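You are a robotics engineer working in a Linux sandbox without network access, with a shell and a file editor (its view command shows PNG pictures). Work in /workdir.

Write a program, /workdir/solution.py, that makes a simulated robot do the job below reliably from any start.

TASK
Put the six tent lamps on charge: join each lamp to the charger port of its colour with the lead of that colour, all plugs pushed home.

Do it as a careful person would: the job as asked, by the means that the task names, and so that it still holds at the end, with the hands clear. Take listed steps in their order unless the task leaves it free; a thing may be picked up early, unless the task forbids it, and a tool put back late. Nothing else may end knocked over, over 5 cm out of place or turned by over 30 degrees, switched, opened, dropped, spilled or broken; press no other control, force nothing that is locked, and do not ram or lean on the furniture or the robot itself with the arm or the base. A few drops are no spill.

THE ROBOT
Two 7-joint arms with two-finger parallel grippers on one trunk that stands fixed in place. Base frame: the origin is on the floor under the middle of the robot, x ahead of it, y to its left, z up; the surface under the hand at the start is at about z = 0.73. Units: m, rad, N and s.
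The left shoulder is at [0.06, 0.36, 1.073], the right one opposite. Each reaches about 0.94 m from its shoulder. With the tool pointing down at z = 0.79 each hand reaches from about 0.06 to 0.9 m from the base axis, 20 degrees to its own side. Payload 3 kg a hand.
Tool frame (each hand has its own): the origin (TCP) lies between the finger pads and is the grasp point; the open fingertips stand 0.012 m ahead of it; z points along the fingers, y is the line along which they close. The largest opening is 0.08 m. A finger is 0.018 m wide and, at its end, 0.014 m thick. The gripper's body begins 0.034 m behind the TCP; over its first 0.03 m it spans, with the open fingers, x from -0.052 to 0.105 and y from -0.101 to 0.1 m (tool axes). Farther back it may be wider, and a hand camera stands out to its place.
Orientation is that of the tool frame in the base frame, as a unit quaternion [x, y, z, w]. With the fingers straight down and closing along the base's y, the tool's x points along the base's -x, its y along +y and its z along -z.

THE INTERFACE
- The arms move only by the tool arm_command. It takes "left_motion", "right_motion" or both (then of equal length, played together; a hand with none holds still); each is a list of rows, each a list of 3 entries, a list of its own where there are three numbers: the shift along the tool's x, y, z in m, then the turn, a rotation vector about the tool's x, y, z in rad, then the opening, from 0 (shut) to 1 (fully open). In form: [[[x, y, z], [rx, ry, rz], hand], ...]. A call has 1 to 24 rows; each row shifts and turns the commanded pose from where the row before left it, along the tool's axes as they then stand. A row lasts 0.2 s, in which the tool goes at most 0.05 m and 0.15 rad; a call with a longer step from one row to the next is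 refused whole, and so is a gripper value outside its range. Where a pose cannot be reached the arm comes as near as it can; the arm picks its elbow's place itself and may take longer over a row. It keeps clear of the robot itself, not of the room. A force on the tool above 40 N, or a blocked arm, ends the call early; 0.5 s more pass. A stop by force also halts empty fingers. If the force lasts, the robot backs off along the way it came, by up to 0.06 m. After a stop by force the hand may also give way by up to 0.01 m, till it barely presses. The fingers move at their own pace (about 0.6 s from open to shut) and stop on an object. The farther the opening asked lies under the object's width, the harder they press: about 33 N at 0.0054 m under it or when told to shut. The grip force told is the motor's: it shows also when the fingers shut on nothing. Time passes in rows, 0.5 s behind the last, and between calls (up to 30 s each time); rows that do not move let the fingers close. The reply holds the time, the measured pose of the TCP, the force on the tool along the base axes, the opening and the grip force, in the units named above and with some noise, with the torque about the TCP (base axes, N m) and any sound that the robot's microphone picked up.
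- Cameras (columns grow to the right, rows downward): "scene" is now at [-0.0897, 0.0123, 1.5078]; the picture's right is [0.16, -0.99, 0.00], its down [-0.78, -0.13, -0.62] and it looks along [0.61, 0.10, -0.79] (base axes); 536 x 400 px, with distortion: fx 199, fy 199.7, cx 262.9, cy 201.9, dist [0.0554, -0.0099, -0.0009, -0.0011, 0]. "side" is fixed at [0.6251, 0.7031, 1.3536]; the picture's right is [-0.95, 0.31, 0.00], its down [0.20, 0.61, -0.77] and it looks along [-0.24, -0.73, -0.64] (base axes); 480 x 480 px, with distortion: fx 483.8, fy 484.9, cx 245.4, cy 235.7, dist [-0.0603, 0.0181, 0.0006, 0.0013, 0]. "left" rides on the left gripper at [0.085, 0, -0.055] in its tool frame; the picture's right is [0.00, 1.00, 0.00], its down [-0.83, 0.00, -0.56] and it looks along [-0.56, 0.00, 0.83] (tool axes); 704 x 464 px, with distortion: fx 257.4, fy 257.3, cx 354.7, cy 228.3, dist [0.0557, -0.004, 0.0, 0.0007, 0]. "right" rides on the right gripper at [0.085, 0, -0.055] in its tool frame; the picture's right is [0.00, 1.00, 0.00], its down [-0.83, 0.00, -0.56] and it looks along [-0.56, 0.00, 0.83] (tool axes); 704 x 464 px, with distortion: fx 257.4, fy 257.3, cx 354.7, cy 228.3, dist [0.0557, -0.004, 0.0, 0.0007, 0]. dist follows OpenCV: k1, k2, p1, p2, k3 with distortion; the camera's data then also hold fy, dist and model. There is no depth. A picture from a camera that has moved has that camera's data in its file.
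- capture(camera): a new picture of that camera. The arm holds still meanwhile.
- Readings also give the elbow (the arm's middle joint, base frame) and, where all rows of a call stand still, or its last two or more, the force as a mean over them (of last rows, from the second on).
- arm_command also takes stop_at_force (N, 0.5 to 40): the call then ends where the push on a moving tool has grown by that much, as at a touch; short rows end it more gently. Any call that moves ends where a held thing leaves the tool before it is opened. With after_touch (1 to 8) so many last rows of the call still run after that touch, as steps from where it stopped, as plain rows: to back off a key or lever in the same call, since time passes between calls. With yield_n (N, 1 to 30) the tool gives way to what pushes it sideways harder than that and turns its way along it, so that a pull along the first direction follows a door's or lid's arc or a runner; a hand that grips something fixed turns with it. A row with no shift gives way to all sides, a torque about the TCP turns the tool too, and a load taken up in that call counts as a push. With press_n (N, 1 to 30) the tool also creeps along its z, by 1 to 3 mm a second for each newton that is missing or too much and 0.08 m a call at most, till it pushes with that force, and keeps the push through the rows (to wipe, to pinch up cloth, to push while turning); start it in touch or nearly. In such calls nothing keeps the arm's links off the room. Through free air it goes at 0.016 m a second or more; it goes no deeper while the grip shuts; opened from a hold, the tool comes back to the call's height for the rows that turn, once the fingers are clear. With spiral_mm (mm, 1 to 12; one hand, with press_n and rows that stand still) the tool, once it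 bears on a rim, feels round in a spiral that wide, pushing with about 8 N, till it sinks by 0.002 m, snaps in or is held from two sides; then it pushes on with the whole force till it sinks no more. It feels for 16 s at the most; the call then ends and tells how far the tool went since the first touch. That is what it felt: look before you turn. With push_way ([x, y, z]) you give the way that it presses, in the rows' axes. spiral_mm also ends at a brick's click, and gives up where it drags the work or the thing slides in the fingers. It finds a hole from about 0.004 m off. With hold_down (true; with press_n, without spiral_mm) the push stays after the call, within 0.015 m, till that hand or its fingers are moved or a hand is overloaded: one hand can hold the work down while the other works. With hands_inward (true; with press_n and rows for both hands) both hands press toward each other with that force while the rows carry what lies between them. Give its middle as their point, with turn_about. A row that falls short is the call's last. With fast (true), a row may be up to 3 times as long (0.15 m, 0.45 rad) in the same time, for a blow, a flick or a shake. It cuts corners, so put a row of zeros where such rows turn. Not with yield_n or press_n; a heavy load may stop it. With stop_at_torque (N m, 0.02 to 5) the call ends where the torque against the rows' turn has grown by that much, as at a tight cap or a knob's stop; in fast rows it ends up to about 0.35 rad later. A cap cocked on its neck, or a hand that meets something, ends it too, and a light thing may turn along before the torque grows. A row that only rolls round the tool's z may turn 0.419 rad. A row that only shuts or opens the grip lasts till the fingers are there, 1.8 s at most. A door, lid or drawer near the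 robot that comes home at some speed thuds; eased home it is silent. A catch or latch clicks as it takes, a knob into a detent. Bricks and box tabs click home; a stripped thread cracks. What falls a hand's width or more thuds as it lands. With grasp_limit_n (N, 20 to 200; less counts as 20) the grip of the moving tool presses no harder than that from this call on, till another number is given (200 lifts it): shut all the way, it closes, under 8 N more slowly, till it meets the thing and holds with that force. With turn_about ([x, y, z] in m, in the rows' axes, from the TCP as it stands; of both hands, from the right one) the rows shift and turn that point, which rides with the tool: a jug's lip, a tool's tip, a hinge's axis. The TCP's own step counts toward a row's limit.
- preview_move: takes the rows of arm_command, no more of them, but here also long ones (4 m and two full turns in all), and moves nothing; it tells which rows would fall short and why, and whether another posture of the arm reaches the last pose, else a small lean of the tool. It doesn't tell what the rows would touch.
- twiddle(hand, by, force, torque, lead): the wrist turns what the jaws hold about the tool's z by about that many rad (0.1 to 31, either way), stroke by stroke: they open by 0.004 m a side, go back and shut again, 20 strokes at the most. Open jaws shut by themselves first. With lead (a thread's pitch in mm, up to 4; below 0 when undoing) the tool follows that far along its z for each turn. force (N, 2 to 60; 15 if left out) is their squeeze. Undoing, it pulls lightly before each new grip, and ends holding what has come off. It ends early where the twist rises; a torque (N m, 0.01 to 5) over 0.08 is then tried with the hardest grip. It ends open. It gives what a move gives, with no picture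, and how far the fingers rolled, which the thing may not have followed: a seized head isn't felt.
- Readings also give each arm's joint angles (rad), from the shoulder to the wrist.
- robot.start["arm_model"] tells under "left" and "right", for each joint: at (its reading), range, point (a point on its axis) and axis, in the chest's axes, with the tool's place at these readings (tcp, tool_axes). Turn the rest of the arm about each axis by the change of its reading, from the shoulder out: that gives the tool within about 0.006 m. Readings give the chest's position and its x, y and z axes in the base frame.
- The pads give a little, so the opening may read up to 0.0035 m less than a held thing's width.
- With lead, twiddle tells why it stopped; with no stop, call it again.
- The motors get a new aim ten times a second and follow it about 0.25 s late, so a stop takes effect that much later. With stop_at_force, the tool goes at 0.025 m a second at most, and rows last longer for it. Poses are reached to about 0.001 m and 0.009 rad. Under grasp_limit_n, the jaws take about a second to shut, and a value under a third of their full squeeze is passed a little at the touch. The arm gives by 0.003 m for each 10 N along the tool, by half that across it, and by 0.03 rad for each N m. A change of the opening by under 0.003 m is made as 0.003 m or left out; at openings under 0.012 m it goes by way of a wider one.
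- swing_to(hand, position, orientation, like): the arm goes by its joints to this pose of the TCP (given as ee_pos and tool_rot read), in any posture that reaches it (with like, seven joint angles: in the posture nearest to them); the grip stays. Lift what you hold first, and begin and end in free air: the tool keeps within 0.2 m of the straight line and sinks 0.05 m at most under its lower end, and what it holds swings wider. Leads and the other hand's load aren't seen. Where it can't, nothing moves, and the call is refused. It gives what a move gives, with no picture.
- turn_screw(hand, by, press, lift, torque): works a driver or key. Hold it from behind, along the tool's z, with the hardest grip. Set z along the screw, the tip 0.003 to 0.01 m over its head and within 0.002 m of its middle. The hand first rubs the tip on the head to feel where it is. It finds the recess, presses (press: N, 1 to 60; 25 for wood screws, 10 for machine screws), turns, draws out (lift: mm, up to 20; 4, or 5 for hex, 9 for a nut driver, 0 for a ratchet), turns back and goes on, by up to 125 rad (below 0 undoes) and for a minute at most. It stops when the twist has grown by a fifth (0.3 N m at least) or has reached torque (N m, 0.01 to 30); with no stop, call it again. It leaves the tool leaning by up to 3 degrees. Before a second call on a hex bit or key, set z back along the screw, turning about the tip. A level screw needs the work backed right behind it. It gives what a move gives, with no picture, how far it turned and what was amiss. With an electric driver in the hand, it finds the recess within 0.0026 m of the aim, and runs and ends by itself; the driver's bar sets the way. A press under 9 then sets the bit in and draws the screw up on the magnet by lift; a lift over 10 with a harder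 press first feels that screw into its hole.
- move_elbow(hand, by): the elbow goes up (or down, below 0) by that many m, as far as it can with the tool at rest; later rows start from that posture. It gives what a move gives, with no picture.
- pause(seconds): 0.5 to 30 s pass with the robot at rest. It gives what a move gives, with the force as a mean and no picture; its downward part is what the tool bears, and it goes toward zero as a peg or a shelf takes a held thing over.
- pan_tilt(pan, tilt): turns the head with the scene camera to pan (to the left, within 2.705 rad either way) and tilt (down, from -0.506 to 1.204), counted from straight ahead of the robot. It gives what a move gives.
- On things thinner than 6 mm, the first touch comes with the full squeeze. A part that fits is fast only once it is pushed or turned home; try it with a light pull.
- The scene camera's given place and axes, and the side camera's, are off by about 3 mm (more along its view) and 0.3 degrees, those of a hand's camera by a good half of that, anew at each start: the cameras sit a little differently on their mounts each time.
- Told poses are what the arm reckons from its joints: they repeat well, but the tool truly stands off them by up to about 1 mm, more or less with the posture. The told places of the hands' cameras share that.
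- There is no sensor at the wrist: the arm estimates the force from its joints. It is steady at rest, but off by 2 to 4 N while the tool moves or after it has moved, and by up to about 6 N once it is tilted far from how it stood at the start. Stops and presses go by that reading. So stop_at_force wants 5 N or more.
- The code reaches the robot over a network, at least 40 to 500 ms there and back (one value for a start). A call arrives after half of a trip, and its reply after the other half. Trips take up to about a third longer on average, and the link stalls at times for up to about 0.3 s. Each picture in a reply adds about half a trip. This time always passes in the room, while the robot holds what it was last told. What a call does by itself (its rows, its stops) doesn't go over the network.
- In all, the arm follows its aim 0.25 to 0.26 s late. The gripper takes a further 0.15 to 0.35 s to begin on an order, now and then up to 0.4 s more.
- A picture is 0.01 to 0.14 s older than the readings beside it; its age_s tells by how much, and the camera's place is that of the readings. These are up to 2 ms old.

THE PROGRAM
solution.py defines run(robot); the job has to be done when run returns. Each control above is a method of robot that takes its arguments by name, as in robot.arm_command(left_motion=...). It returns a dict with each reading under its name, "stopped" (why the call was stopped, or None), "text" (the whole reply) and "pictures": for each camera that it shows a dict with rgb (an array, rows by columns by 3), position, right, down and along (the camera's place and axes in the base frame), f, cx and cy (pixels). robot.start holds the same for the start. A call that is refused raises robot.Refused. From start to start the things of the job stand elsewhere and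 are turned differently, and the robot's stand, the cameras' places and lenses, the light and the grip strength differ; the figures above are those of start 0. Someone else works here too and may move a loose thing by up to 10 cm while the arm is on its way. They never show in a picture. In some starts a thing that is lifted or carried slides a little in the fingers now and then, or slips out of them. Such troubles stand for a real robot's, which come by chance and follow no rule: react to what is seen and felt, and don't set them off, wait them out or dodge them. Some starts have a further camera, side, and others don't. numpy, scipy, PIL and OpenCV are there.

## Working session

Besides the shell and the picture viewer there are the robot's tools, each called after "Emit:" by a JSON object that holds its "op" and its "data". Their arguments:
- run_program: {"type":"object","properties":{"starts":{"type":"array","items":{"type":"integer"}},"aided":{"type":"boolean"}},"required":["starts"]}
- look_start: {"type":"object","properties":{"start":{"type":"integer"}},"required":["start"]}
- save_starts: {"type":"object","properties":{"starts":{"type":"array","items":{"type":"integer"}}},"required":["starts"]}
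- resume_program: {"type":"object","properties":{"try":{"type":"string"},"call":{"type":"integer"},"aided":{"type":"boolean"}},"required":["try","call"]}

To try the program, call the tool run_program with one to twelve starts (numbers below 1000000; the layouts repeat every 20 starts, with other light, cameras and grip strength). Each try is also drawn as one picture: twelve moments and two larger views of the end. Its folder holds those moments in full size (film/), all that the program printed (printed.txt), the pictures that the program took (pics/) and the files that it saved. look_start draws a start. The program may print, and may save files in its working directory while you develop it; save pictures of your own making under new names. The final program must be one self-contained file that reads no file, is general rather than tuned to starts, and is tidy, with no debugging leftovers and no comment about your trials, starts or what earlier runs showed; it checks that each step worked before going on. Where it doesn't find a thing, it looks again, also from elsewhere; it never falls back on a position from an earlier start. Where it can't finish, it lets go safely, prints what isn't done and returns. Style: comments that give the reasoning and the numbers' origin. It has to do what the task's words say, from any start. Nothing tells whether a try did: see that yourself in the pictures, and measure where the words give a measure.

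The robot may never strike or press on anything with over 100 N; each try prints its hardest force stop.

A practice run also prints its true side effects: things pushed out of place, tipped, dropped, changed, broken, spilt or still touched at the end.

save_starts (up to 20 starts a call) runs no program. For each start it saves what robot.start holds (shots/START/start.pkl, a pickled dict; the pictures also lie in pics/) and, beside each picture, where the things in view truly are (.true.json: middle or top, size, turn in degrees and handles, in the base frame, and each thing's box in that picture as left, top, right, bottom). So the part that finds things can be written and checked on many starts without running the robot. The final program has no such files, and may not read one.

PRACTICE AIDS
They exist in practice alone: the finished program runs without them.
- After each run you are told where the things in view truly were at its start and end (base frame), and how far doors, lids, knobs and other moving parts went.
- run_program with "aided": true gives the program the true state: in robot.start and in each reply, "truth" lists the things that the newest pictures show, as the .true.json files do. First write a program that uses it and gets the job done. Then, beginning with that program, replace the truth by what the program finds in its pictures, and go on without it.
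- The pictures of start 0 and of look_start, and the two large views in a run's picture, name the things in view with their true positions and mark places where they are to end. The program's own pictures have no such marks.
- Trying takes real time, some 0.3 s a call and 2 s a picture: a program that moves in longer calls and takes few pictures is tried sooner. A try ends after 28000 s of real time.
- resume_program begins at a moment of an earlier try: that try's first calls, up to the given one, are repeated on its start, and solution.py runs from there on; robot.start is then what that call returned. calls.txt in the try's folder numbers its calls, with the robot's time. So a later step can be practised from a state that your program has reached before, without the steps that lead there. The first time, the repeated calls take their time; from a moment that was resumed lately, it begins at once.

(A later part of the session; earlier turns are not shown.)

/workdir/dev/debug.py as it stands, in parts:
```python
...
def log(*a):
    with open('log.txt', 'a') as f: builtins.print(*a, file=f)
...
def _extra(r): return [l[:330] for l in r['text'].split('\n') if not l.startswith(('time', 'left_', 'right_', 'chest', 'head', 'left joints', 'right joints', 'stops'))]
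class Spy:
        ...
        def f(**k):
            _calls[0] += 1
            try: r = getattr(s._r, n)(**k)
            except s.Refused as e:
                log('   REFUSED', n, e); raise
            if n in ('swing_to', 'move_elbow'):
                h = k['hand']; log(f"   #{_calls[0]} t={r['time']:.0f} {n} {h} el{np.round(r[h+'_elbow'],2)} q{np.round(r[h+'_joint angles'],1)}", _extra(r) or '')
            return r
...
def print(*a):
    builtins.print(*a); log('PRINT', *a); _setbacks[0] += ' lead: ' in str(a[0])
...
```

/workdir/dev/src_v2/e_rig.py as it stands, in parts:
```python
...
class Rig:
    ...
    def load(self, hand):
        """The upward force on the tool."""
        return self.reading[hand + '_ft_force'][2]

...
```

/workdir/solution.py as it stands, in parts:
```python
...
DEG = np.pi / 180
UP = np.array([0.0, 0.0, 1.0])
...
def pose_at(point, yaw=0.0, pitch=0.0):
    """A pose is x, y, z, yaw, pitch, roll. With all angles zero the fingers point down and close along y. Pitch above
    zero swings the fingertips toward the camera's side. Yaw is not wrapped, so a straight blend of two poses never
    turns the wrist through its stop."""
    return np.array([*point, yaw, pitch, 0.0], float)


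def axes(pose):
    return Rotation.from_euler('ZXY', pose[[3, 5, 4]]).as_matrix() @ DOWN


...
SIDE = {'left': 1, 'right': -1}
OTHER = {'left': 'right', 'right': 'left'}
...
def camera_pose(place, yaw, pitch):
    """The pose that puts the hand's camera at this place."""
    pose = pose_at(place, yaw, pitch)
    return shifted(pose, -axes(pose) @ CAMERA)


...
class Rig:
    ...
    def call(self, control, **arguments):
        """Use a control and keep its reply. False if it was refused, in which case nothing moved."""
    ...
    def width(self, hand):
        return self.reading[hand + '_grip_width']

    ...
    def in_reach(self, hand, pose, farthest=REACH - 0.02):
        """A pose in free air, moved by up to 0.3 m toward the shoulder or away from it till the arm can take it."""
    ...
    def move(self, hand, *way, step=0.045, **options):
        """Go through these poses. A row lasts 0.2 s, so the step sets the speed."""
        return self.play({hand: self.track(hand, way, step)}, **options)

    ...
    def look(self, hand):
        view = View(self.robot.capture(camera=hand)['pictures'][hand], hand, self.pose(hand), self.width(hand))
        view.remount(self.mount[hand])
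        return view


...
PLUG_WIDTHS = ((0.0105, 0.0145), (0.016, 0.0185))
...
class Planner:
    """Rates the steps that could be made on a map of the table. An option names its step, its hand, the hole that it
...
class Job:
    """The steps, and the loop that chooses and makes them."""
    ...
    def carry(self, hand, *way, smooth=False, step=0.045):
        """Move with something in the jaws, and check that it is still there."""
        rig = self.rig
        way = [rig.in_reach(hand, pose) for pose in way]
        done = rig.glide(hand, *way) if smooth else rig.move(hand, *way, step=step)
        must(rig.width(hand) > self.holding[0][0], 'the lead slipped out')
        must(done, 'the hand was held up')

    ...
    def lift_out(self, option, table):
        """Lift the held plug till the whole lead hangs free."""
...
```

View /workdir/dev/a.png

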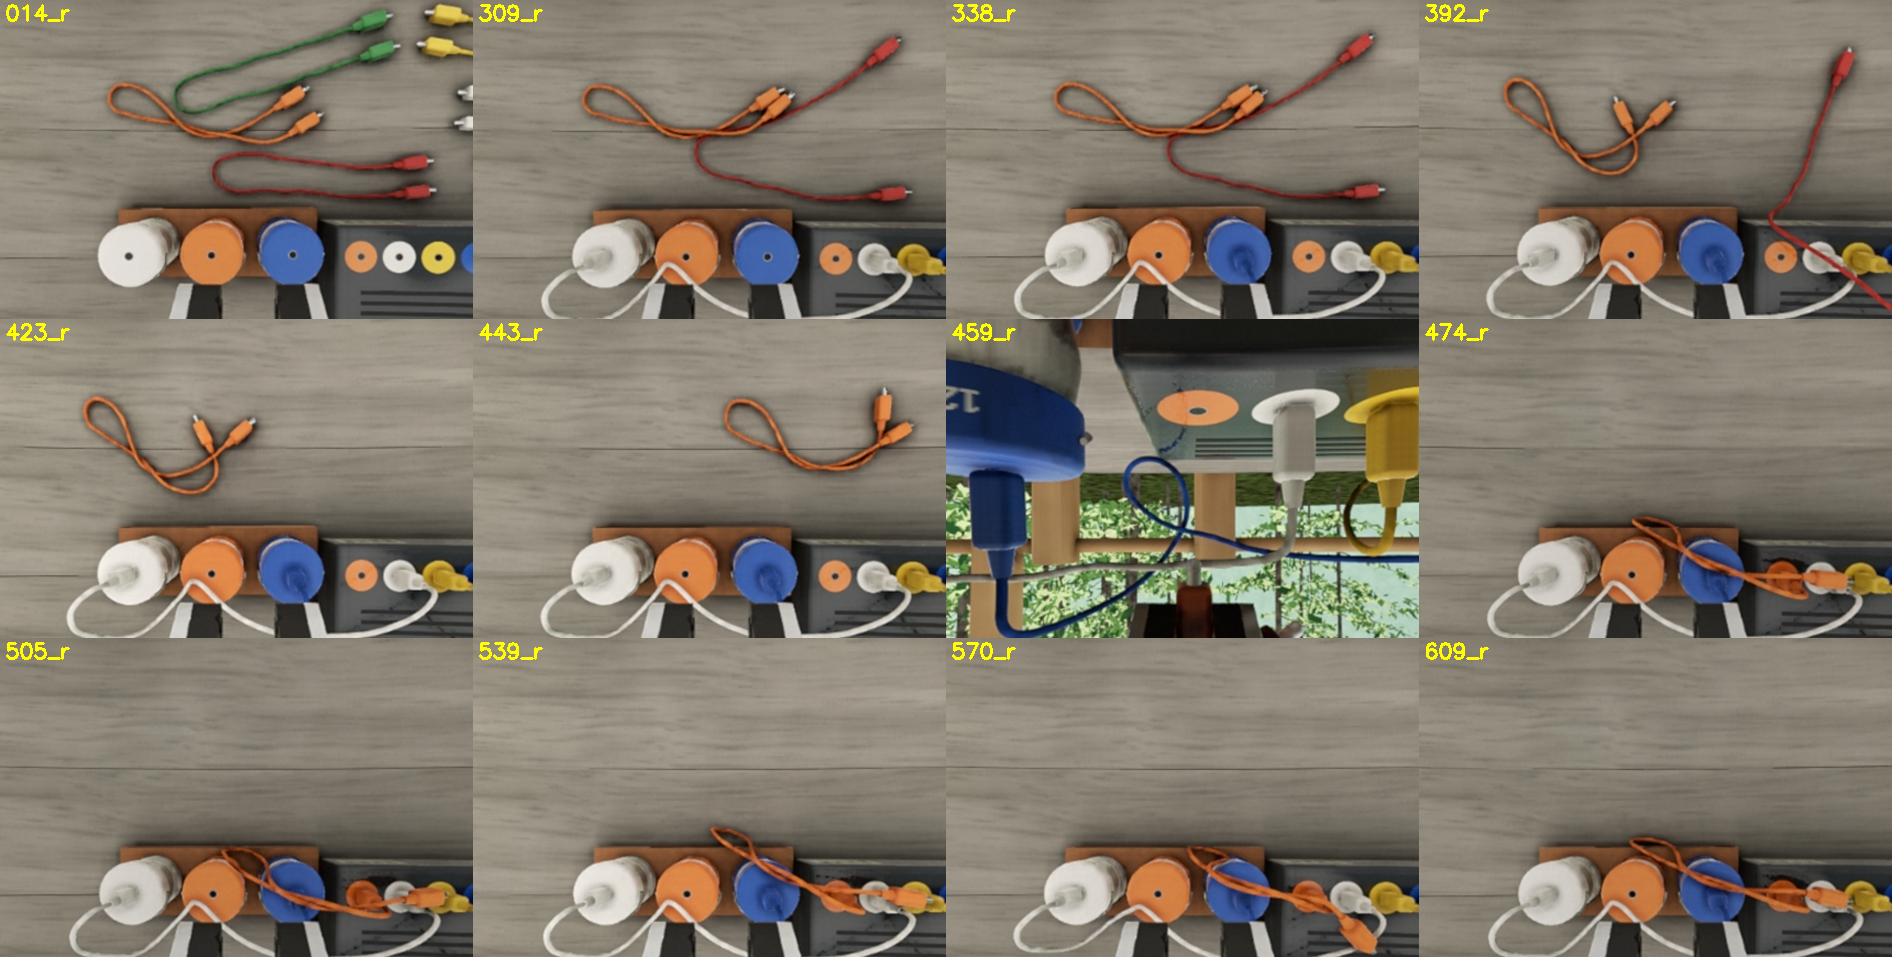

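```bash
cd /workdir; awk '/^STEP connect right \(.port., .orange/{f=1} f&&n++<22' runs/036_start216/log.txt | cut -c1-110; ls runs/036_start216/pics | head -5; python3 - <<'EOF'
import json
for c in ('scene','side'):
    try: print(c, json.load(open(f'/workdir/runs/036_start216/pics/000_{c}.json')))
    except Exception as e: print(e)
EOF
```

```text
STEP connect right ('port', 'orange') cost 1.08 at [ 0.506 -0.076] buried 0 1.00 lean 35 call 395
   #396 t=788/1604 l [0.4004 0.5498 1.1001 | 0 20 0] e[ 0.4 -0.2  0.1] F[-0.5, -1.2, 1.1] w0.0194 q[-0.2 -0.3 
   #396 t=788/1604 r [0.5416 -0.0760 0.8086 | -1 35 -0] e[-0.2  0.2  0.5] F[-1.1, 0.9, -0.3] w0.0202 q[0.3 0.7
   look right 397
same_plug [ 0.1 -1.2] 3 q0.89
   #398 t=790/1607 r [0.5216 -0.0759 0.7657 | 2 35 0] e[0.4 0.5 0.6] F[-0.9, -0.4, 0.2] w0.0202 q[0.4 0.8 0.1 
   #399 t=793/1609 r [0.5120 -0.0769 0.7463 | 2 35 -0] e[-0.1 -0.2  0.3] F[-0.8, 1.2, 1.8] w0.0202 q[0.4 0.8 0
   look right 400
same_plug [0.2 0.5] -1 q0.87
   #401 t=795/1612 r [0.5120 -0.0768 0.7466 | 2 35 -0] e[-0.1 -0.1  0.6] F[-0.6, 1.8, 2.6] w0.0124 q[0.4 0.8 0
   #402 t=797/1616 r [0.5118 -0.0768 0.8462 | 2 35 -0] e[-0.3 -0.1  0.2] F[-0.8, 1.2, -1.5] w0.0124 q[0.3 0.6 
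   #403 t=801/1625 r [0.4851 -0.0577 1.2148 | 0 0 -0] e[-0.2  0.6 -0.2] F[1.1, 0.0, -2.1] w0.0124 q[ 0.4 -0.1 
   #404 t=806/1634 r [0.4152 0.0058 1.2151 | 0 0 -0] e[-0.2  0.3  0.1] F[0.1, -2.2, 0.9] w0.0124 q[ 0.5 -0.2  
   #405 t=809/1640 r [0.4149 0.0059 1.1753 | 0 -0 0] e[-0.5  0.4  0.3] F[0.2, -0.3, 0.3] w0.0124 q[ 0.5 -0.2  
   #406 t=812/1646 r [0.5249 -0.0568 1.0356 | 0 -0 0] e[-0.5 -0.3  0.6] F[-0.8, 0.6, 0.7] w0.0124 q[ 0.4  0.1 
   #407 t=815 move_elbow right el[ 0.28 -0.46  1.29] q[-0.8  0.8  1.6  2.  -0.9  1.3  1.2] 
   #408 t=818/1660 r [0.6548 -0.0994 0.9022 | 0 -55 0] e[-0.5  0.1 -0.5] F[-0.5, -1.2, -1.5] w0.0123 q[-0.6  0
   #409 t=819/1662 r [0.6744 -0.1498 0.8828 | 0 -55 0] e[-0.9 -0.3  0.1] F[1.3, -0.4, -1.4] w0.0123 q[-0.8  0.
   look right 410
sight_hole ('port', 'orange') True [0.  0.4 0. ] calls 2
   #411 t=820/1667 r [0.6642 -0.1492 0.8372 | 0 -55 0] e[-1.1 -0.2 -0.5] F[1.2, -1.2, 1.5] w0.0123 q[-0.7  1.1
   #412 t=823/1676 r [0.6645 -0.1497 0.8271 | 0 -55 0] e[-0.8 -0.7 11.4] F[1.6, -1.5, 1.3] w0.0123 q[-0.8  1.1
000_left.json
000_left.png
000_right.json
000_right.png
000_scene.json
scene {'position': [-0.0853, -0.0043, 1.5129], 'right': [-0.054, -0.9985, 0.0], 'down': [-0.7417, 0.0401, -0.6696], 'along': [0.6686, -0.0362, -0.7428], 'f': 234.5, 'cx': 262.9, 'cy': 201.9, 'fy': 235.3, 'dist': [0.0554, -0.0099, -0.0009, -0.0011, 0], 'model': 'radial', 'age_s': 0.047}
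side {'position': [0.825, 0.4534, 1.3739], 'right': [-0.8353, 0.5498, 0.0], 'down': [0.3613, 0.549, -0.7537], 'along': [-0.4143, -0.6296, -0.6573], 'f': 504.9, 'cx': 245.4, 'cy': 235.7, 'fy': 506.1, 'dist': [-0.0603, 0.0181, 0.0006, 0.0013, 0], 'model': 'radial', 'age_s': 0.027}
```

```bash
cd /workdir; cat > dev/exp_twist.py <<'EOF'

# ==== experiment: how the twisted lead hangs
_feo = Planner.first_end_options
Planner.first_end_options = lambda self, table, colour: _feo(self, table, colour) if colour in ('green', 'orange') else []
_to_port = Job.to_port
def _exp(self, option, table):
    if option.key[1] != 'orange': return _to_port(self, option, table)
    rig, hand = self.rig, option.hand; other = OTHER[hand]; s = SIDE[hand]
    self.lift_out(option, table)
    top = pose_at([self.scene.middle[0] - 0.2, rig.aim[hand][1], rig.aim[hand][2] + 0.03])
    self.carry(hand, top, smooth=True)
    rig.move(other, rig.in_reach(other, camera_pose([top[0] + 0.05, top[1] - s * 0.38, 1.08], s * 90 * DEG, -40 * DEG)))
    def see(what): log('SEE', what); rig.call(rig.robot.pause, seconds=1.0); rig.look(other)
    see('hang')
    tilt = pose_at(top[:3], -s * 90 * DEG, self.hold.lean + 40 * DEG)
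    log('tilt', rig.move(hand, tilt)); see('tilted')
    def shake(amp, n):
        frame = axes(rig.aim[hand])
        rows = [[(d * UP @ frame).tolist(), [0, 0, 0], 0.0] for _ in range(n) for d in (amp, -amp, 0)]
        rig.call(rig.robot.arm_command, **{hand + '_motion': rows}, fast=True); log('shake', rig.reading['stopped'], rig.width(hand))
    shake(0.06, 4); see('shaken')
    shake(0.12, 4); see('shaken more')
    self.carry(hand, top, smooth=True); see('level')
    raise _Abort
Job.to_port = _exp
_wd = Job.withdraw
def _wd2(self, *a):
    import sys
    if isinstance(sys.exc_info()[1], _Abort): return
    _wd(self, *a)
Job.withdraw = _wd2
EOF
cat src/[a-y]_*.py dev/debug.py dev/exp_twist.py > solution.py; python3 -m py_compile solution.py
```

```text
(no output)
```

Emit:
{"op": "run_program", "data": {"starts": [16,36,56,76,116,216]}}

```text
start 16: the program ran to its end; ended at 232 s after 114 calls; force stops 0; side effects: lamp lead orange a is still touched; picture: runs/037_start16/film.png
truly, at the start (base frame, m): red lead middle [0.605, -0.196, 0.733]; red plug middle [0.591, -0.065, 0.736], turned 119.0 degrees; red plug middle [0.625, -0.061, 0.736], turned 78.0 degrees; yellow lead middle [0.473, 0.09, 0.733]; yellow plug middle [0.429, -0.037, 0.736], turned 79.0 degrees; yellow plug middle [0.462, -0.044, 0.736], turned 126.0 degrees; green lead middle [0.485, -0.24, 0.733]; green plug middle [0.432, -0.116, 0.736], turned 96.0 degrees; green plug middle [0.465, -0.107, 0.736], turned 125.0 degrees; blue lead middle [0.592, 0.165, 0.733]; blue plug middle [0.586, 0.031, 0.736], turned 109.0 degrees; blue plug middle [0.62, 0.033, 0.736], turned 75.0 degrees; orange lead middle [0.539, -0.318, 0.734]; orange plug middle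 [0.514, -0.205, 0.736], turned -61.0 degrees; orange plug middle [0.543, -0.188, 0.736], turned 65.0 degrees; white lead middle [0.538, 0.136, 0.733]
truly, at the end (base frame, m): red lead middle [0.606, -0.196, 0.733]; red plug middle [0.591, -0.065, 0.736], turned 94.0 degrees; red plug middle [0.625, -0.061, 0.736], turned 76.0 degrees; yellow lead middle [0.473, 0.09, 0.733]; yellow plug middle [0.429, -0.037, 0.736], turned 79.0 degrees; yellow plug middle [0.462, -0.044, 0.736], turned 126.0 degrees; green lead middle [0.745, 0.093, 0.817]; green plug middle [0.689, 0.031, 0.814], turned -1.0 degrees; green plug middle [0.68, 0.118, 0.838], turned -180.0 degrees; blue lead middle [0.592, 0.165, 0.733]; blue plug middle [0.586, 0.031, 0.736], turned 109.0 degrees; blue plug middle [0.62, 0.033, 0.736], turned 75.0 degrees; orange lead middle [0.541, -0.192, 1.05]; orange plug middle [0.488, -0.188, 1.234], turned 1.0 degrees; orange plug middle [0.54, -0.19, 0.808], turned -122.0 degrees; white lead middle [0.538, 0.136, 0.733]
orange lead: the rake was held up
aborted

start 36: the program ran to its end; ended at 196 s after 111 calls; force stops 0; side effects: lamp lead orange a is still touched; picture: runs/037_start36/film.png
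truly, at the start (base frame, m): red lead middle [0.605, -0.196, 0.733]; red plug middle [0.591, -0.065, 0.736], turned 119.0 degrees; red plug middle [0.625, -0.061, 0.736], turned 78.0 degrees; yellow lead middle [0.473, 0.09, 0.733]; yellow plug middle [0.429, -0.037, 0.736], turned 79.0 degrees; yellow plug middle [0.462, -0.044, 0.736], turned 126.0 degrees; green lead middle [0.485, -0.24, 0.733]; green plug middle [0.432, -0.116, 0.736], turned 96.0 degrees; green plug middle [0.465, -0.107, 0.736], turned 125.0 degrees; blue lead middle [0.592, 0.165, 0.733]; blue plug middle [0.586, 0.031, 0.736], turned 109.0 degrees; blue plug middle [0.62, 0.033, 0.736], turned 75.0 degrees; orange lead middle [0.539, -0.318, 0.734]; orange plug middle [0.514, -0.205, 0.736], turned -61.0 degrees; orange plug middle [0.543, -0.188, 0.736], turned 65.0 degrees; white lead middle [0.538, 0.136, 0.733]
truly, at the end (base frame, m): red lead middle [0.605, -0.196, 0.733]; red plug middle [0.591, -0.065, 0.736], turned 119.0 degrees; red plug middle [0.625, -0.061, 0.736], turned 78.0 degrees; yellow lead middle [0.473, 0.09, 0.733]; yellow plug middle [0.429, -0.037, 0.736], turned 79.0 degrees; yellow plug middle [0.462, -0.044, 0.736], turned 126.0 degrees; green lead middle [0.744, 0.092, 0.817]; green plug middle [0.688, 0.031, 0.814], turned 1.0 degrees; green plug middle [0.68, 0.118, 0.838], turned -179.0 degrees; blue lead middle [0.592, 0.165, 0.733]; blue plug middle [0.586, 0.031, 0.736], turned 109.0 degrees; blue plug middle [0.62, 0.033, 0.736], turned 75.0 degrees; orange lead middle [0.54, -0.195, 1.057]; orange plug middle [0.491, -0.19, 1.236], turned 1.0 degrees; orange plug middle [0.54, -0.192, 0.815], turned -132.0 degrees; white lead middle [0.538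, 0.136, 0.733]
aborted

start 56: the program ran to its end; ended at 188 s after 111 calls; force stops 0; side effects: lamp lead orange a is still touched; picture: runs/037_start56/film.png
truly, at the start (base frame, m): red lead middle [0.605, -0.196, 0.733]; red plug middle [0.591, -0.065, 0.736], turned 119.0 degrees; red plug middle [0.625, -0.061, 0.736], turned 78.0 degrees; yellow lead middle [0.473, 0.09, 0.733]; yellow plug middle [0.429, -0.037, 0.736], turned 79.0 degrees; yellow plug middle [0.462, -0.044, 0.736], turned 126.0 degrees; green lead middle [0.485, -0.24, 0.733]; green plug middle [0.432, -0.116, 0.736], turned 96.0 degrees; green plug middle [0.465, -0.107, 0.736], turned 125.0 degrees; blue lead middle [0.592, 0.165, 0.733]; blue plug middle [0.586, 0.031, 0.736], turned 109.0 degrees; blue plug middle [0.62, 0.033, 0.736], turned 75.0 degrees; orange lead middle [0.539, -0.318, 0.734]; orange plug middle [0.514, -0.205, 0.736], turned -61.0 degrees; orange plug middle [0.543, -0.188, 0.736], turned 65.0 degrees; white lead middle [0.538, 0.136, 0.733]
truly, at the end (base frame, m): red lead middle [0.605, -0.196, 0.733]; red plug middle [0.591, -0.065, 0.736], turned 119.0 degrees; red plug middle [0.625, -0.061, 0.736], turned 78.0 degrees; yellow lead middle [0.473, 0.09, 0.733]; yellow plug middle [0.429, -0.037, 0.736], turned 79.0 degrees; yellow plug middle [0.462, -0.044, 0.736], turned 126.0 degrees; green lead middle [0.745, 0.091, 0.818]; green plug middle [0.689, 0.031, 0.814], turned 0.0 degrees; green plug middle [0.68, 0.118, 0.838], turned -180.0 degrees; blue lead middle [0.592, 0.165, 0.733]; blue plug middle [0.586, 0.031, 0.736], turned 109.0 degrees; blue plug middle [0.62, 0.033, 0.736], turned 75.0 degrees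; orange lead middle [0.537, -0.196, 1.056]; orange plug middle [0.49, -0.193, 1.234], turned 0.0 degrees; orange plug middle [0.532, -0.193, 0.813], turned -132.0 degrees; white lead middle [0.538, 0.136, 0.733]
aborted

start 76: the program ran to its end; ended at 220 s after 111 calls; force stops 0; side effects: lamp lead orange a is still touched; picture: runs/037_start76/film.png
truly, at the start (base frame, m): red lead middle [0.605, -0.196, 0.733]; red plug middle [0.591, -0.065, 0.736], turned 119.0 degrees; red plug middle [0.625, -0.062, 0.736], turned 78.0 degrees; yellow lead middle [0.473, 0.09, 0.733]; yellow plug middle [0.429, -0.037, 0.736], turned 79.0 degrees; yellow plug middle [0.462, -0.044, 0.736], turned 126.0 degrees; green lead middle [0.485, -0.24, 0.733]; green plug middle [0.432, -0.116, 0.736], turned 96.0 degrees; green plug middle [0.465, -0.107, 0.736], turned 125.0 degrees; blue lead middle [0.592, 0.165, 0.733]; blue plug middle [0.586, 0.03, 0.736], turned 109.0 degrees; blue plug middle [0.62, 0.033, 0.736], turned 75.0 degrees; orange lead middle [0.539, -0.318, 0.734]; orange plug middle [0.514, -0.205, 0.736], turned -61.0 degrees; orange plug middle [0.543, -0.188, 0.736], turned 65.0 degrees; white lead middle [0.538, 0.135, 0.733]
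truly, at the end (base frame, m): red lead middle [0.605, -0.196, 0.733]; red plug middle [0.591, -0.065, 0.736], turned 119.0 degrees; red plug middle [0.625, -0.062, 0.736], turned 78.0 degrees; yellow lead middle [0.473, 0.09, 0.733]; yellow plug middle [0.429, -0.037, 0.736], turned 79.0 degrees; yellow plug middle [0.462, -0.044, 0.736], turned 126.0 degrees; green lead middle [0.745, 0.093, 0.817]; green plug middle [0.689, 0.031, 0.814], turned 0.0 degrees; green plug middle [0.68, 0.118, 0.838], turned 180.0 degrees; blue lead middle [0.592, 0.165, 0.733]; blue plug middle [0.586, 0.03, 0.736], turned 109.0 degrees; blue plug middle [0.62, 0.033, 0.736], turned 75.0 degrees; orange lead middle [0.543, -0.193, 1.054]; orange plug middle [0.493, -0.19, 1.235], turned 0.0 degrees; orange plug middle [0.543, -0.191, 0.811], turned -131.0 degrees; white lead middle [0.538, 0.135, 0.733]
aborted

start 116: the program ran to its end; ended at 216 s after 115 calls; force stops 0; side effects: lamp lead orange a is still touched; picture: runs/037_start116/film.png
truly, at the start (base frame, m): red lead middle [0.605, -0.196, 0.733]; red plug middle [0.591, -0.065, 0.736], turned 119.0 degrees; red plug middle [0.625, -0.062, 0.736], turned 78.0 degrees; yellow lead middle [0.473, 0.09, 0.733]; yellow plug middle [0.429, -0.037, 0.736], turned 79.0 degrees; yellow plug middle [0.462, -0.044, 0.736], turned 126.0 degrees; green lead middle [0.485, -0.24, 0.733]; green plug middle [0.432, -0.116, 0.736], turned 96.0 degrees; green plug middle [0.465, -0.107, 0.736], turned 125.0 degrees; blue lead middle [0.592, 0.165, 0.733]; blue plug middle [0.586, 0.03, 0.736], turned 109.0 degrees; blue plug middle [0.62, 0.033, 0.736], turned 75.0 degrees; orange lead middle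 [0.539, -0.318, 0.734]; orange plug middle [0.514, -0.205, 0.736], turned -61.0 degrees; orange plug middle [0.543, -0.188, 0.736], turned 65.0 degrees; white lead middle [0.538, 0.135, 0.733]
truly, at the end (base frame, m): red lead middle [0.605, -0.196, 0.733]; red plug middle [0.591, -0.065, 0.736], turned 119.0 degrees; red plug middle [0.625, -0.062, 0.736], turned 78.0 degrees; yellow lead middle [0.473, 0.09, 0.733]; yellow plug middle [0.429, -0.037, 0.736], turned 79.0 degrees; yellow plug middle [0.462, -0.044, 0.736], turned 126.0 degrees; green lead middle [0.744, 0.092, 0.817]; green plug middle [0.689, 0.031, 0.814], turned -1.0 degrees; green plug middle [0.68, 0.118, 0.838], turned -179.0 degrees; blue lead middle [0.592, 0.165, 0.733]; blue plug middle [0.586, 0.03, 0.736], turned 109.0 degrees; blue plug middle [0.62, 0.033, 0.736], turned 75.0 degrees; orange lead middle [0.541, -0.194, 1.056]; orange plug middle [0.492, -0.191, 1.234], turned -1.0 degrees; orange plug middle [0.54, -0.19, 0.814], turned -123.0 degrees; white lead middle [0.538, 0.135, 0.733]
aborted

start 216: the program ran to its end; ended at 210 s after 111 calls; force stops 0; side effects: lamp lead orange a is still touched; picture: runs/037_start216/film.png
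truly, at the start (base frame, m): red lead middle [0.605, -0.196, 0.733]; red plug middle [0.591, -0.065, 0.736], turned 119.0 degrees; red plug middle [0.625, -0.062, 0.736], turned 78.0 degrees; yellow lead middle [0.473, 0.09, 0.733]; yellow plug middle [0.429, -0.037, 0.736], turned 79.0 degrees; yellow plug middle [0.462, -0.044, 0.736], turned 126.0 degrees; green lead middle [0.485, -0.24, 0.733]; green plug middle [0.432, -0.116, 0.736], turned 96.0 degrees; green plug middle [0.465, -0.107, 0.736], turned 125.0 degrees; blue lead middle [0.592, 0.165, 0.733]; blue plug middle [0.586, 0.03, 0.736], turned 109.0 degrees; blue plug middle [0.62, 0.033, 0.736], turned 75.0 degrees; orange lead middle [0.539, -0.318, 0.734]; orange plug middle [0.514, -0.205, 0.736], turned -61.0 degrees; orange plug middle [0.543, -0.188, 0.736], turned 65.0 degrees; white lead middle [0.538, 0.135, 0.733]
truly, at the end (base frame, m): red lead middle [0.605, -0.196, 0.733]; red plug middle [0.591, -0.065, 0.736], turned 119.0 degrees; red plug middle [0.625, -0.062, 0.736], turned 78.0 degrees; yellow lead middle [0.473, 0.09, 0.733]; yellow plug middle [0.429, -0.037, 0.736], turned 79.0 degrees; yellow plug middle [0.462, -0.044, 0.736], turned 126.0 degrees; green lead middle [0.745, 0.093, 0.818]; green plug middle [0.689, 0.031, 0.814], turned -1.0 degrees; green plug middle [0.68, 0.118, 0.838], turned 180.0 degrees; blue lead middle [0.592, 0.165, 0.733]; blue plug middle [0.586, 0.03, 0.736], turned 109.0 degrees; blue plug middle [0.62, 0.033, 0.736], turned 75.0 degrees; orange lead middle [0.54, -0.196, 1.055]; orange plug middle [0.491, -0.192, 1.235], turned 0.0 degrees; orange plug middle [0.539, -0.193, 0.813], turned -130.0 degrees; white lead middle [0.538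, 0.135, 0.733]
aborted
```

```bash
cd /workdir; for s in 16 36 56 76 116 216; do grep -E "^STEP.*orange" runs/037_start$s/log.txt | cut -c1-100; done; sed -n '/^SEE hang/,$p' runs/037_start36/log.txt | cut -c1-200; cat > dev/tw.py <<'EOF'
import glob,cv2,numpy as np,sys
rows=[]
for r in sorted(glob.glob(f'/workdir/runs/{sys.argv[1]}_*')):
    fs=sorted(glob.glob(r+'/pics/*_left.png'))[-int(sys.argv[2]):]
    rows.append([cv2.putText(cv2.rotate(cv2.imread(f)[:430,270:450],cv2.ROTATE_180),r.split('start')[1],(5,20),0,0.6,(0,255,255),2) for f in fs])
rows=[np.hstack(r) for r in rows]
if len(rows)%2: rows.append(0*rows[0])
cv2.imwrite('/workdir/dev/a.png',np.vstack([np.hstack(rows[i:i+2]) for i in range(0,len(rows),2)]))
EOF
python3 dev/tw.py 037 5
```

```text
STEP rake right ('port', 'orange') cost 3.8 at [ 0.536 -0.243] buried 0 1.00 lean 0 way -147 0.04 ca
STEP connect right ('port', 'orange') cost 0.85 at [ 0.486 -0.223] buried 0 1.00 lean 35 call 89
STEP rake right ('port', 'orange') cost 3.82 at [ 0.537 -0.244] buried 0 1.00 lean 0 way -148 0.04 c
STEP connect right ('port', 'orange') cost 0.69 at [ 0.467 -0.234] buried 0 1.00 lean 45 call 86
STEP rake right ('port', 'orange') cost 3.89 at [ 0.537 -0.244] buried 0 1.00 lean 0 way -148 0.04 c
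STEP connect right ('port', 'orange') cost 0.67 at [ 0.468 -0.239] buried 0 1.00 lean 45 call 86
STEP rake right ('port', 'orange') cost 3.86 at [ 0.535 -0.241] buried 0 1.00 lean 0 way -147 0.04 c
STEP connect right ('port', 'orange') cost 0.69 at [ 0.467 -0.233] buried 0 1.00 lean 45 call 86
STEP rake right ('port', 'orange') cost 4.0 at [ 0.535 -0.241] buried 0 1.00 lean 0 way -147 0.04 ca
STEP connect right ('port', 'orange') cost 0.65 at [ 0.468 -0.236] buried 0 1.00 lean 45 call 90
STEP rake right ('port', 'orange') cost 3.84 at [ 0.536 -0.244] buried 0 1.00 lean 0 way -148 0.04 c
STEP connect right ('port', 'orange') cost 0.68 at [ 0.469 -0.231] buried 0 1.00 lean 45 call 86
SEE hang
   look left 98
   #99 t=176/254 r [0.4878 -0.1903 1.2451 | 90 85 -0] e[ 0.  -0.2  0.1] F[1.8, 2.4, -1.8] w0.0123 q[ 0.5  0.1  0.3  1.8 -1.1  2.3 -1. ]  
tilt True
SEE tilted
   look left 101
shake None 0.0123
SEE shaken
   look left 104
shake None 0.0123
SEE shaken more
   look left 107
   #109 t=195/283 r [0.4880 -0.1902 1.2449 | 0 -0 0] e[ 0.2 -0.1 -0.1] F[-0.2, -0.5, 0.2] w0.0123 q[ 0.2 -0.3  0.1  2.   0.   1.5  0.3]  
SEE level
   look left 111
PRINT aborted
```

View /workdir/dev/a.png

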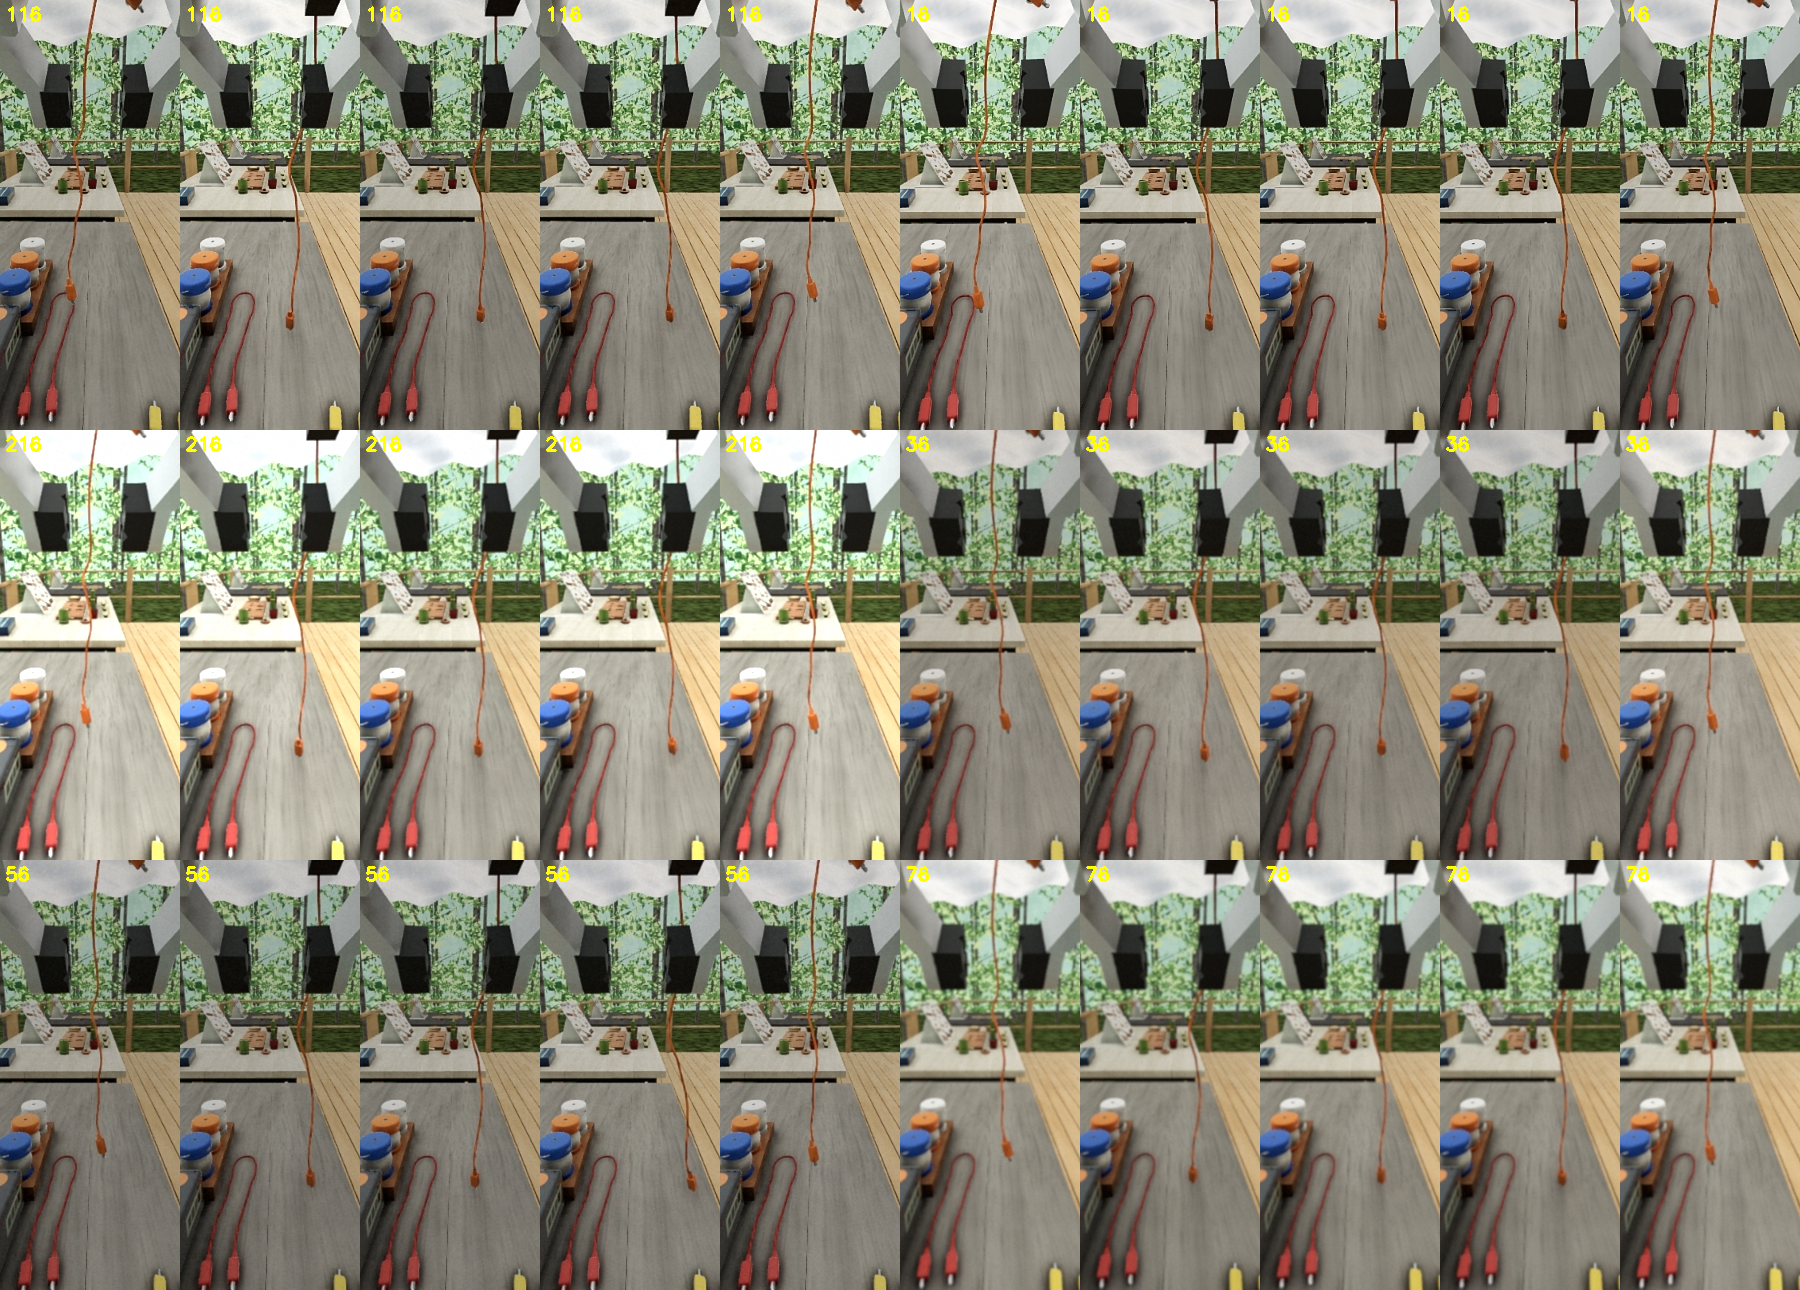

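```bash
cd /workdir; cat > dev/res_twist.py <<'EOF'

# ==== resume: how the twisted lead hangs
def run(robot):
    start = robot.start
    start.setdefault('chest position', [0, 0, 1.073])
    start.setdefault('arm_model', {h: {'point': [None, [0.06, 0.36 * s, 0]]} for h, s in SIDE.items()})
    self = Job(Spy(robot)); rig, scene = self.rig, self.scene
    hand, other, s = 'right', 'left', -1
    rig.opening = {'left': 0.07, 'right': 0}; self.holding = PLUG_WIDTHS; lean = 35 * DEG
    top = pose_at([0.488, rig.aim[hand][1], 1.245])
    self.carry(hand, top, smooth=True)
    rig.move(other, rig.in_reach(other, camera_pose([top[0] + 0.05, top[1] - s * 0.36, 1.14], s * 90 * DEG, -45 * DEG)))
    def see(what): log('SEE', what); rig.call(rig.robot.pause, seconds=1.0); rig.look(other)
    see('hang')
    tilt = pose_at(top[:3], -s * 90 * DEG, lean + 45 * DEG)
    log('tilt', rig.move(hand, tilt)); see('tilted')
    def shake(amp, n):
        frame = axes(rig.aim[hand])
        rows = [[(d * UP @ frame).tolist(), [0, 0, 0], 0.0] for _ in range(n) for d in (amp, -amp, 0)]
        rig.call(rig.robot.arm_command, **{hand + '_motion': rows}, fast=True); log('shake', rig.reading['stopped'], rig.width(hand))
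    shake(0.06, 4); see('shaken')
    shake(0.12, 4); see('shaken more')
    self.carry(hand, top, smooth=True); see('level')
EOF
cat src/[a-y]_*.py dev/debug.py dev/res_twist.py > solution.py; python3 -m py_compile solution.py
```

```text
(no output)
```

Emit:
{"op": "resume_program", "data": {"try": "036_start216", "call": 403}}

```text
start 216: the program ran to its end; ended at 839 s after 17 calls; force stops 0; side effects: lamp lead orange b is still touched; picture: runs/038_start216/film.png
truly, at the start (base frame, m): red lead middle [0.605, -0.196, 0.733]; red plug middle [0.591, -0.065, 0.736], turned 119.0 degrees; red plug middle [0.625, -0.062, 0.736], turned 78.0 degrees; yellow lead middle [0.473, 0.09, 0.733]; yellow plug middle [0.429, -0.037, 0.736], turned 79.0 degrees; yellow plug middle [0.462, -0.044, 0.736], turned 126.0 degrees; green lead middle [0.485, -0.24, 0.733]; green plug middle [0.432, -0.116, 0.736], turned 96.0 degrees; green plug middle [0.465, -0.107, 0.736], turned 125.0 degrees; blue lead middle [0.592, 0.165, 0.733]; blue plug middle [0.586, 0.03, 0.736], turned 109.0 degrees; blue plug middle [0.62, 0.033, 0.736], turned 75.0 degrees; orange lead middle [0.539, -0.318, 0.734]; orange plug middle [0.514, -0.205, 0.736], turned -61.0 degrees; orange plug middle [0.543, -0.188, 0.736], turned 65.0 degrees; white lead middle [0.538, 0.135, 0.733]
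truly, at the end (base frame, m): red lead middle [0.717, 0.154, 0.843]; red plug middle [0.688, -0.005, 0.814], turned 0.0 degrees; red plug middle [0.681, 0.262, 0.838], turned 180.0 degrees; yellow lead middle [0.744, 0.049, 0.831]; yellow plug middle [0.688, -0.077, 0.814], turned -179.0 degrees; yellow plug middle [0.68, 0.19, 0.838], turned 0.0 degrees; green lead middle [0.744, 0.09, 0.815]; green plug middle [0.689, 0.031, 0.814], turned 1.0 degrees; green plug middle [0.681, 0.117, 0.838], turned 179.0 degrees; blue lead middle [0.74, -0.151, 0.853]; blue plug middle [0.688, -0.041, 0.814], turned 180.0 degrees; blue plug middle [0.681, -0.219, 0.838], turned 0.0 degrees; orange lead middle [0.564, -0.088, 1.161]; orange plug middle [0.535, -0.05, 1.152], turned -60.0 degrees; orange plug middle [0.49, -0.058, 1.236], turned -1.0 degrees; white lead middle [0.706, -0.276, 0.851]
```

```bash
cd /workdir; cat > dev/tw.py <<'EOF'
import glob,cv2,numpy as np,sys
r=glob.glob(f'/workdir/runs/{sys.argv[1]}_*')[0]
fs=sorted(glob.glob(r+'/pics/*_left.png'))[-int(sys.argv[2]):]
t=[cv2.putText(cv2.resize(cv2.rotate(cv2.imread(f)[60:430,270:450],cv2.ROTATE_180),None,fx=2,fy=2,interpolation=cv2.INTER_CUBIC),f[-12:-9],(5,20),0,0.6,(0,255,255),2) for f in fs]
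while len(t)%5: t.append(0*t[0])
cv2.imwrite('/workdir/dev/a.png',np.vstack([np.hstack(t[i:i+5]) for i in range(0,len(t),5)]))
EOF
python3 dev/tw.py 038 5
```

```text
(no output)
```

View /workdir/dev/a.png

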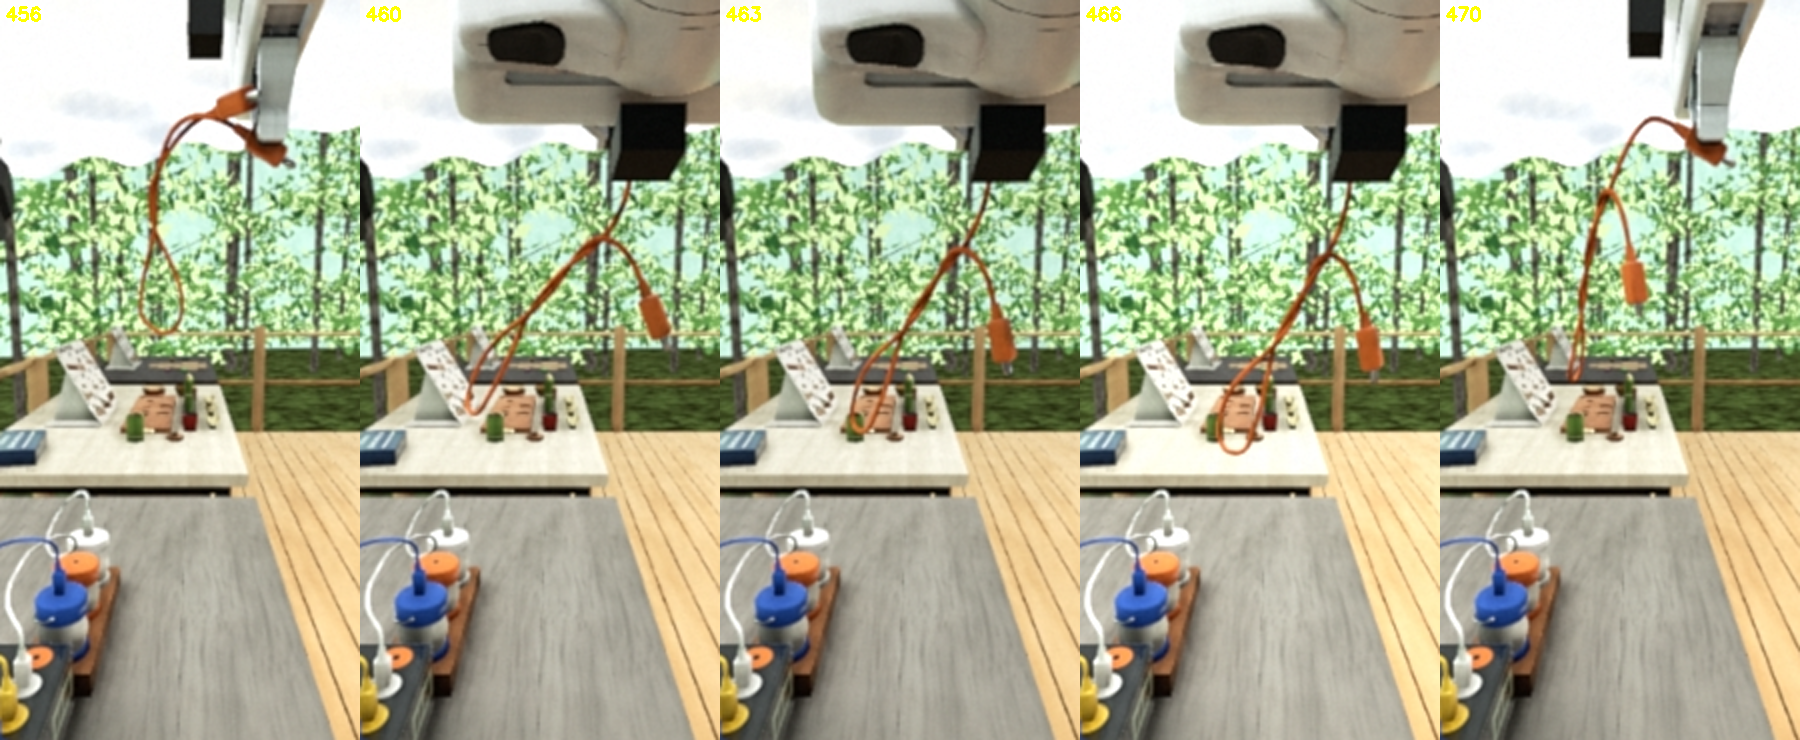

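```bash
cd /workdir; cat > dev/res_twist.py <<'EOF'

# ==== resume: how the twisted lead hangs
def run(robot):
    start = robot.start
    start.setdefault('chest position', [0, 0, 1.073])
    start.setdefault('arm_model', {h: {'point': [None, [0.06, 0.36 * s, 0]]} for h, s in SIDE.items()})
    self = Job(Spy(robot)); rig, scene = self.rig, self.scene
    hand, other, s = 'right', 'left', -1
    rig.opening = {'left': 0.07, 'right': 0}; self.holding = PLUG_WIDTHS; lean = 35 * DEG
    top = pose_at([0.47, rig.aim[hand][1], 1.3])
    self.carry(hand, top, smooth=True)
    rig.move(other, rig.in_reach(other, camera_pose([top[0] + 0.05, top[1] - s * 0.42, 1.12], s * 90 * DEG, -45 * DEG)))
    def see(what): log('SEE', what); rig.call(rig.robot.pause, seconds=1.0); rig.look(other)
    tilt = pose_at(top[:3], -s * 90 * DEG, lean + 45 * DEG)
    log('tilt', rig.move(hand, tilt))
    def shake(steps):
        frame = axes(rig.aim[hand]); t = rig.reading['time']
        rows = [[(np.array(d, float) @ frame).tolist(), [0, 0, 0], 0.0] for d in steps]
        ok = rig.call(rig.robot.arm_command, **{hand + '_motion': rows}, fast=True); log('shake', ok, rig.reading['stopped'], rig.width(hand), rig.reading['time'] - t, _extra(rig.reading))
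    for name, steps in TESTS:
        shake(steps); see(name)
V = [[0, 0, 0.145], [0, 0, -0.145]] * 12
V4 = [[0, 0, 0.1], [0, 0, 0.1], [0, 0, -0.1], [0, 0, -0.1]] * 6
H = [[0, -0.1, 0], [0, 0.1, 0]] * 12
H3 = [[0, -0.05, 0], [0, -0.05, 0], [0, 0.1, 0]] * 8
X3 = [[-0.05, 0, 0], [-0.05, 0, 0], [0.1, 0, 0]] * 8
TESTS = [('V', V)] * 3 + [('H', H)] * 2 + [('H3', H3)] * 2 + [('X3', X3)] * 3
EOF
cat src/[a-y]_*.py dev/debug.py dev/res_twist.py > solution.py; python3 -m py_compile solution.py; sed -i 's/\[60:430,270:450\]/[20:430,270:450]/; s/fx=2,fy=2/fx=1.6,fy=1.6/' dev/tw.py
```

```text
(no output)
```

Emit:
{"op": "resume_program", "data": {"try": "036_start216", "call": 403}}

```text
start 216: the program ran to its end; ended at 950 s after 33 calls; force stops 0; side effects: lamp lead orange b is still touched; picture: runs/039_start216/film.png
truly, at the start (base frame, m): red lead middle [0.605, -0.196, 0.733]; red plug middle [0.591, -0.065, 0.736], turned 119.0 degrees; red plug middle [0.625, -0.062, 0.736], turned 78.0 degrees; yellow lead middle [0.473, 0.09, 0.733]; yellow plug middle [0.429, -0.037, 0.736], turned 79.0 degrees; yellow plug middle [0.462, -0.044, 0.736], turned 126.0 degrees; green lead middle [0.485, -0.24, 0.733]; green plug middle [0.432, -0.116, 0.736], turned 96.0 degrees; green plug middle [0.465, -0.107, 0.736], turned 125.0 degrees; blue lead middle [0.592, 0.165, 0.733]; blue plug middle [0.586, 0.03, 0.736], turned 109.0 degrees; blue plug middle [0.62, 0.033, 0.736], turned 75.0 degrees; orange lead middle [0.539, -0.318, 0.734]; orange plug middle [0.514, -0.205, 0.736], turned -61.0 degrees; orange plug middle [0.543, -0.188, 0.736], turned 65.0 degrees; white lead middle [0.538, 0.135, 0.733]
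truly, at the end (base frame, m): red lead middle [0.717, 0.154, 0.843]; red plug middle [0.688, -0.005, 0.814], turned 0.0 degrees; red plug middle [0.681, 0.262, 0.838], turned 180.0 degrees; yellow lead middle [0.744, 0.049, 0.831]; yellow plug middle [0.688, -0.077, 0.814], turned -179.0 degrees; yellow plug middle [0.68, 0.19, 0.838], turned 0.0 degrees; green lead middle [0.744, 0.09, 0.815]; green plug middle [0.689, 0.031, 0.814], turned 1.0 degrees; green plug middle [0.681, 0.117, 0.838], turned 179.0 degrees; blue lead middle [0.74, -0.151, 0.853]; blue plug middle [0.688, -0.041, 0.814], turned 180.0 degrees; blue plug middle [0.681, -0.219, 0.838], turned 0.0 degrees; orange lead middle [0.503, -0.081, 1.176]; orange plug middle [0.488, -0.031, 1.18], turned -58.0 degrees; orange plug middle [0.461, -0.066, 1.294], turned -136.0 degrees; white lead middle [0.706, -0.276, 0.851]
```

```bash
cd /workdir; grep "^shake" runs/039*/log.txt | cut -c1-200; python3 dev/tw.py 039 10
```

```text
shake True None 0.0121 2.0 ['right hand out of reach, approached as far as the arm can: row 1 (row 1: the arm is stretched; short by 0.144 m and 0.0 rad)']
shake True None 0.0121 2.2000000000000455 ['right hand out of reach, approached as far as the arm can: row 1 (row 1: the arm is stretched; short by 0.144 m and 0.0 rad)']
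shake True None 0.0121 2.199999999999932 ['right hand out of reach, approached as far as the arm can: row 1 (row 1: the arm is stretched; short by 0.144 m and 0.0 rad)']
shake True None 0.0121 23.399999999999977 []
shake True None 0.0122 22.600000000000023 []
shake True None 0.0122 13.799999999999955 []
shake True None 0.0122 13.799999999999955 []
shake True None 0.0122 14.399999999999977 []
shake True None 0.0122 12.599999999999909 []
shake True None 0.0122 12.200000000000045 []
```

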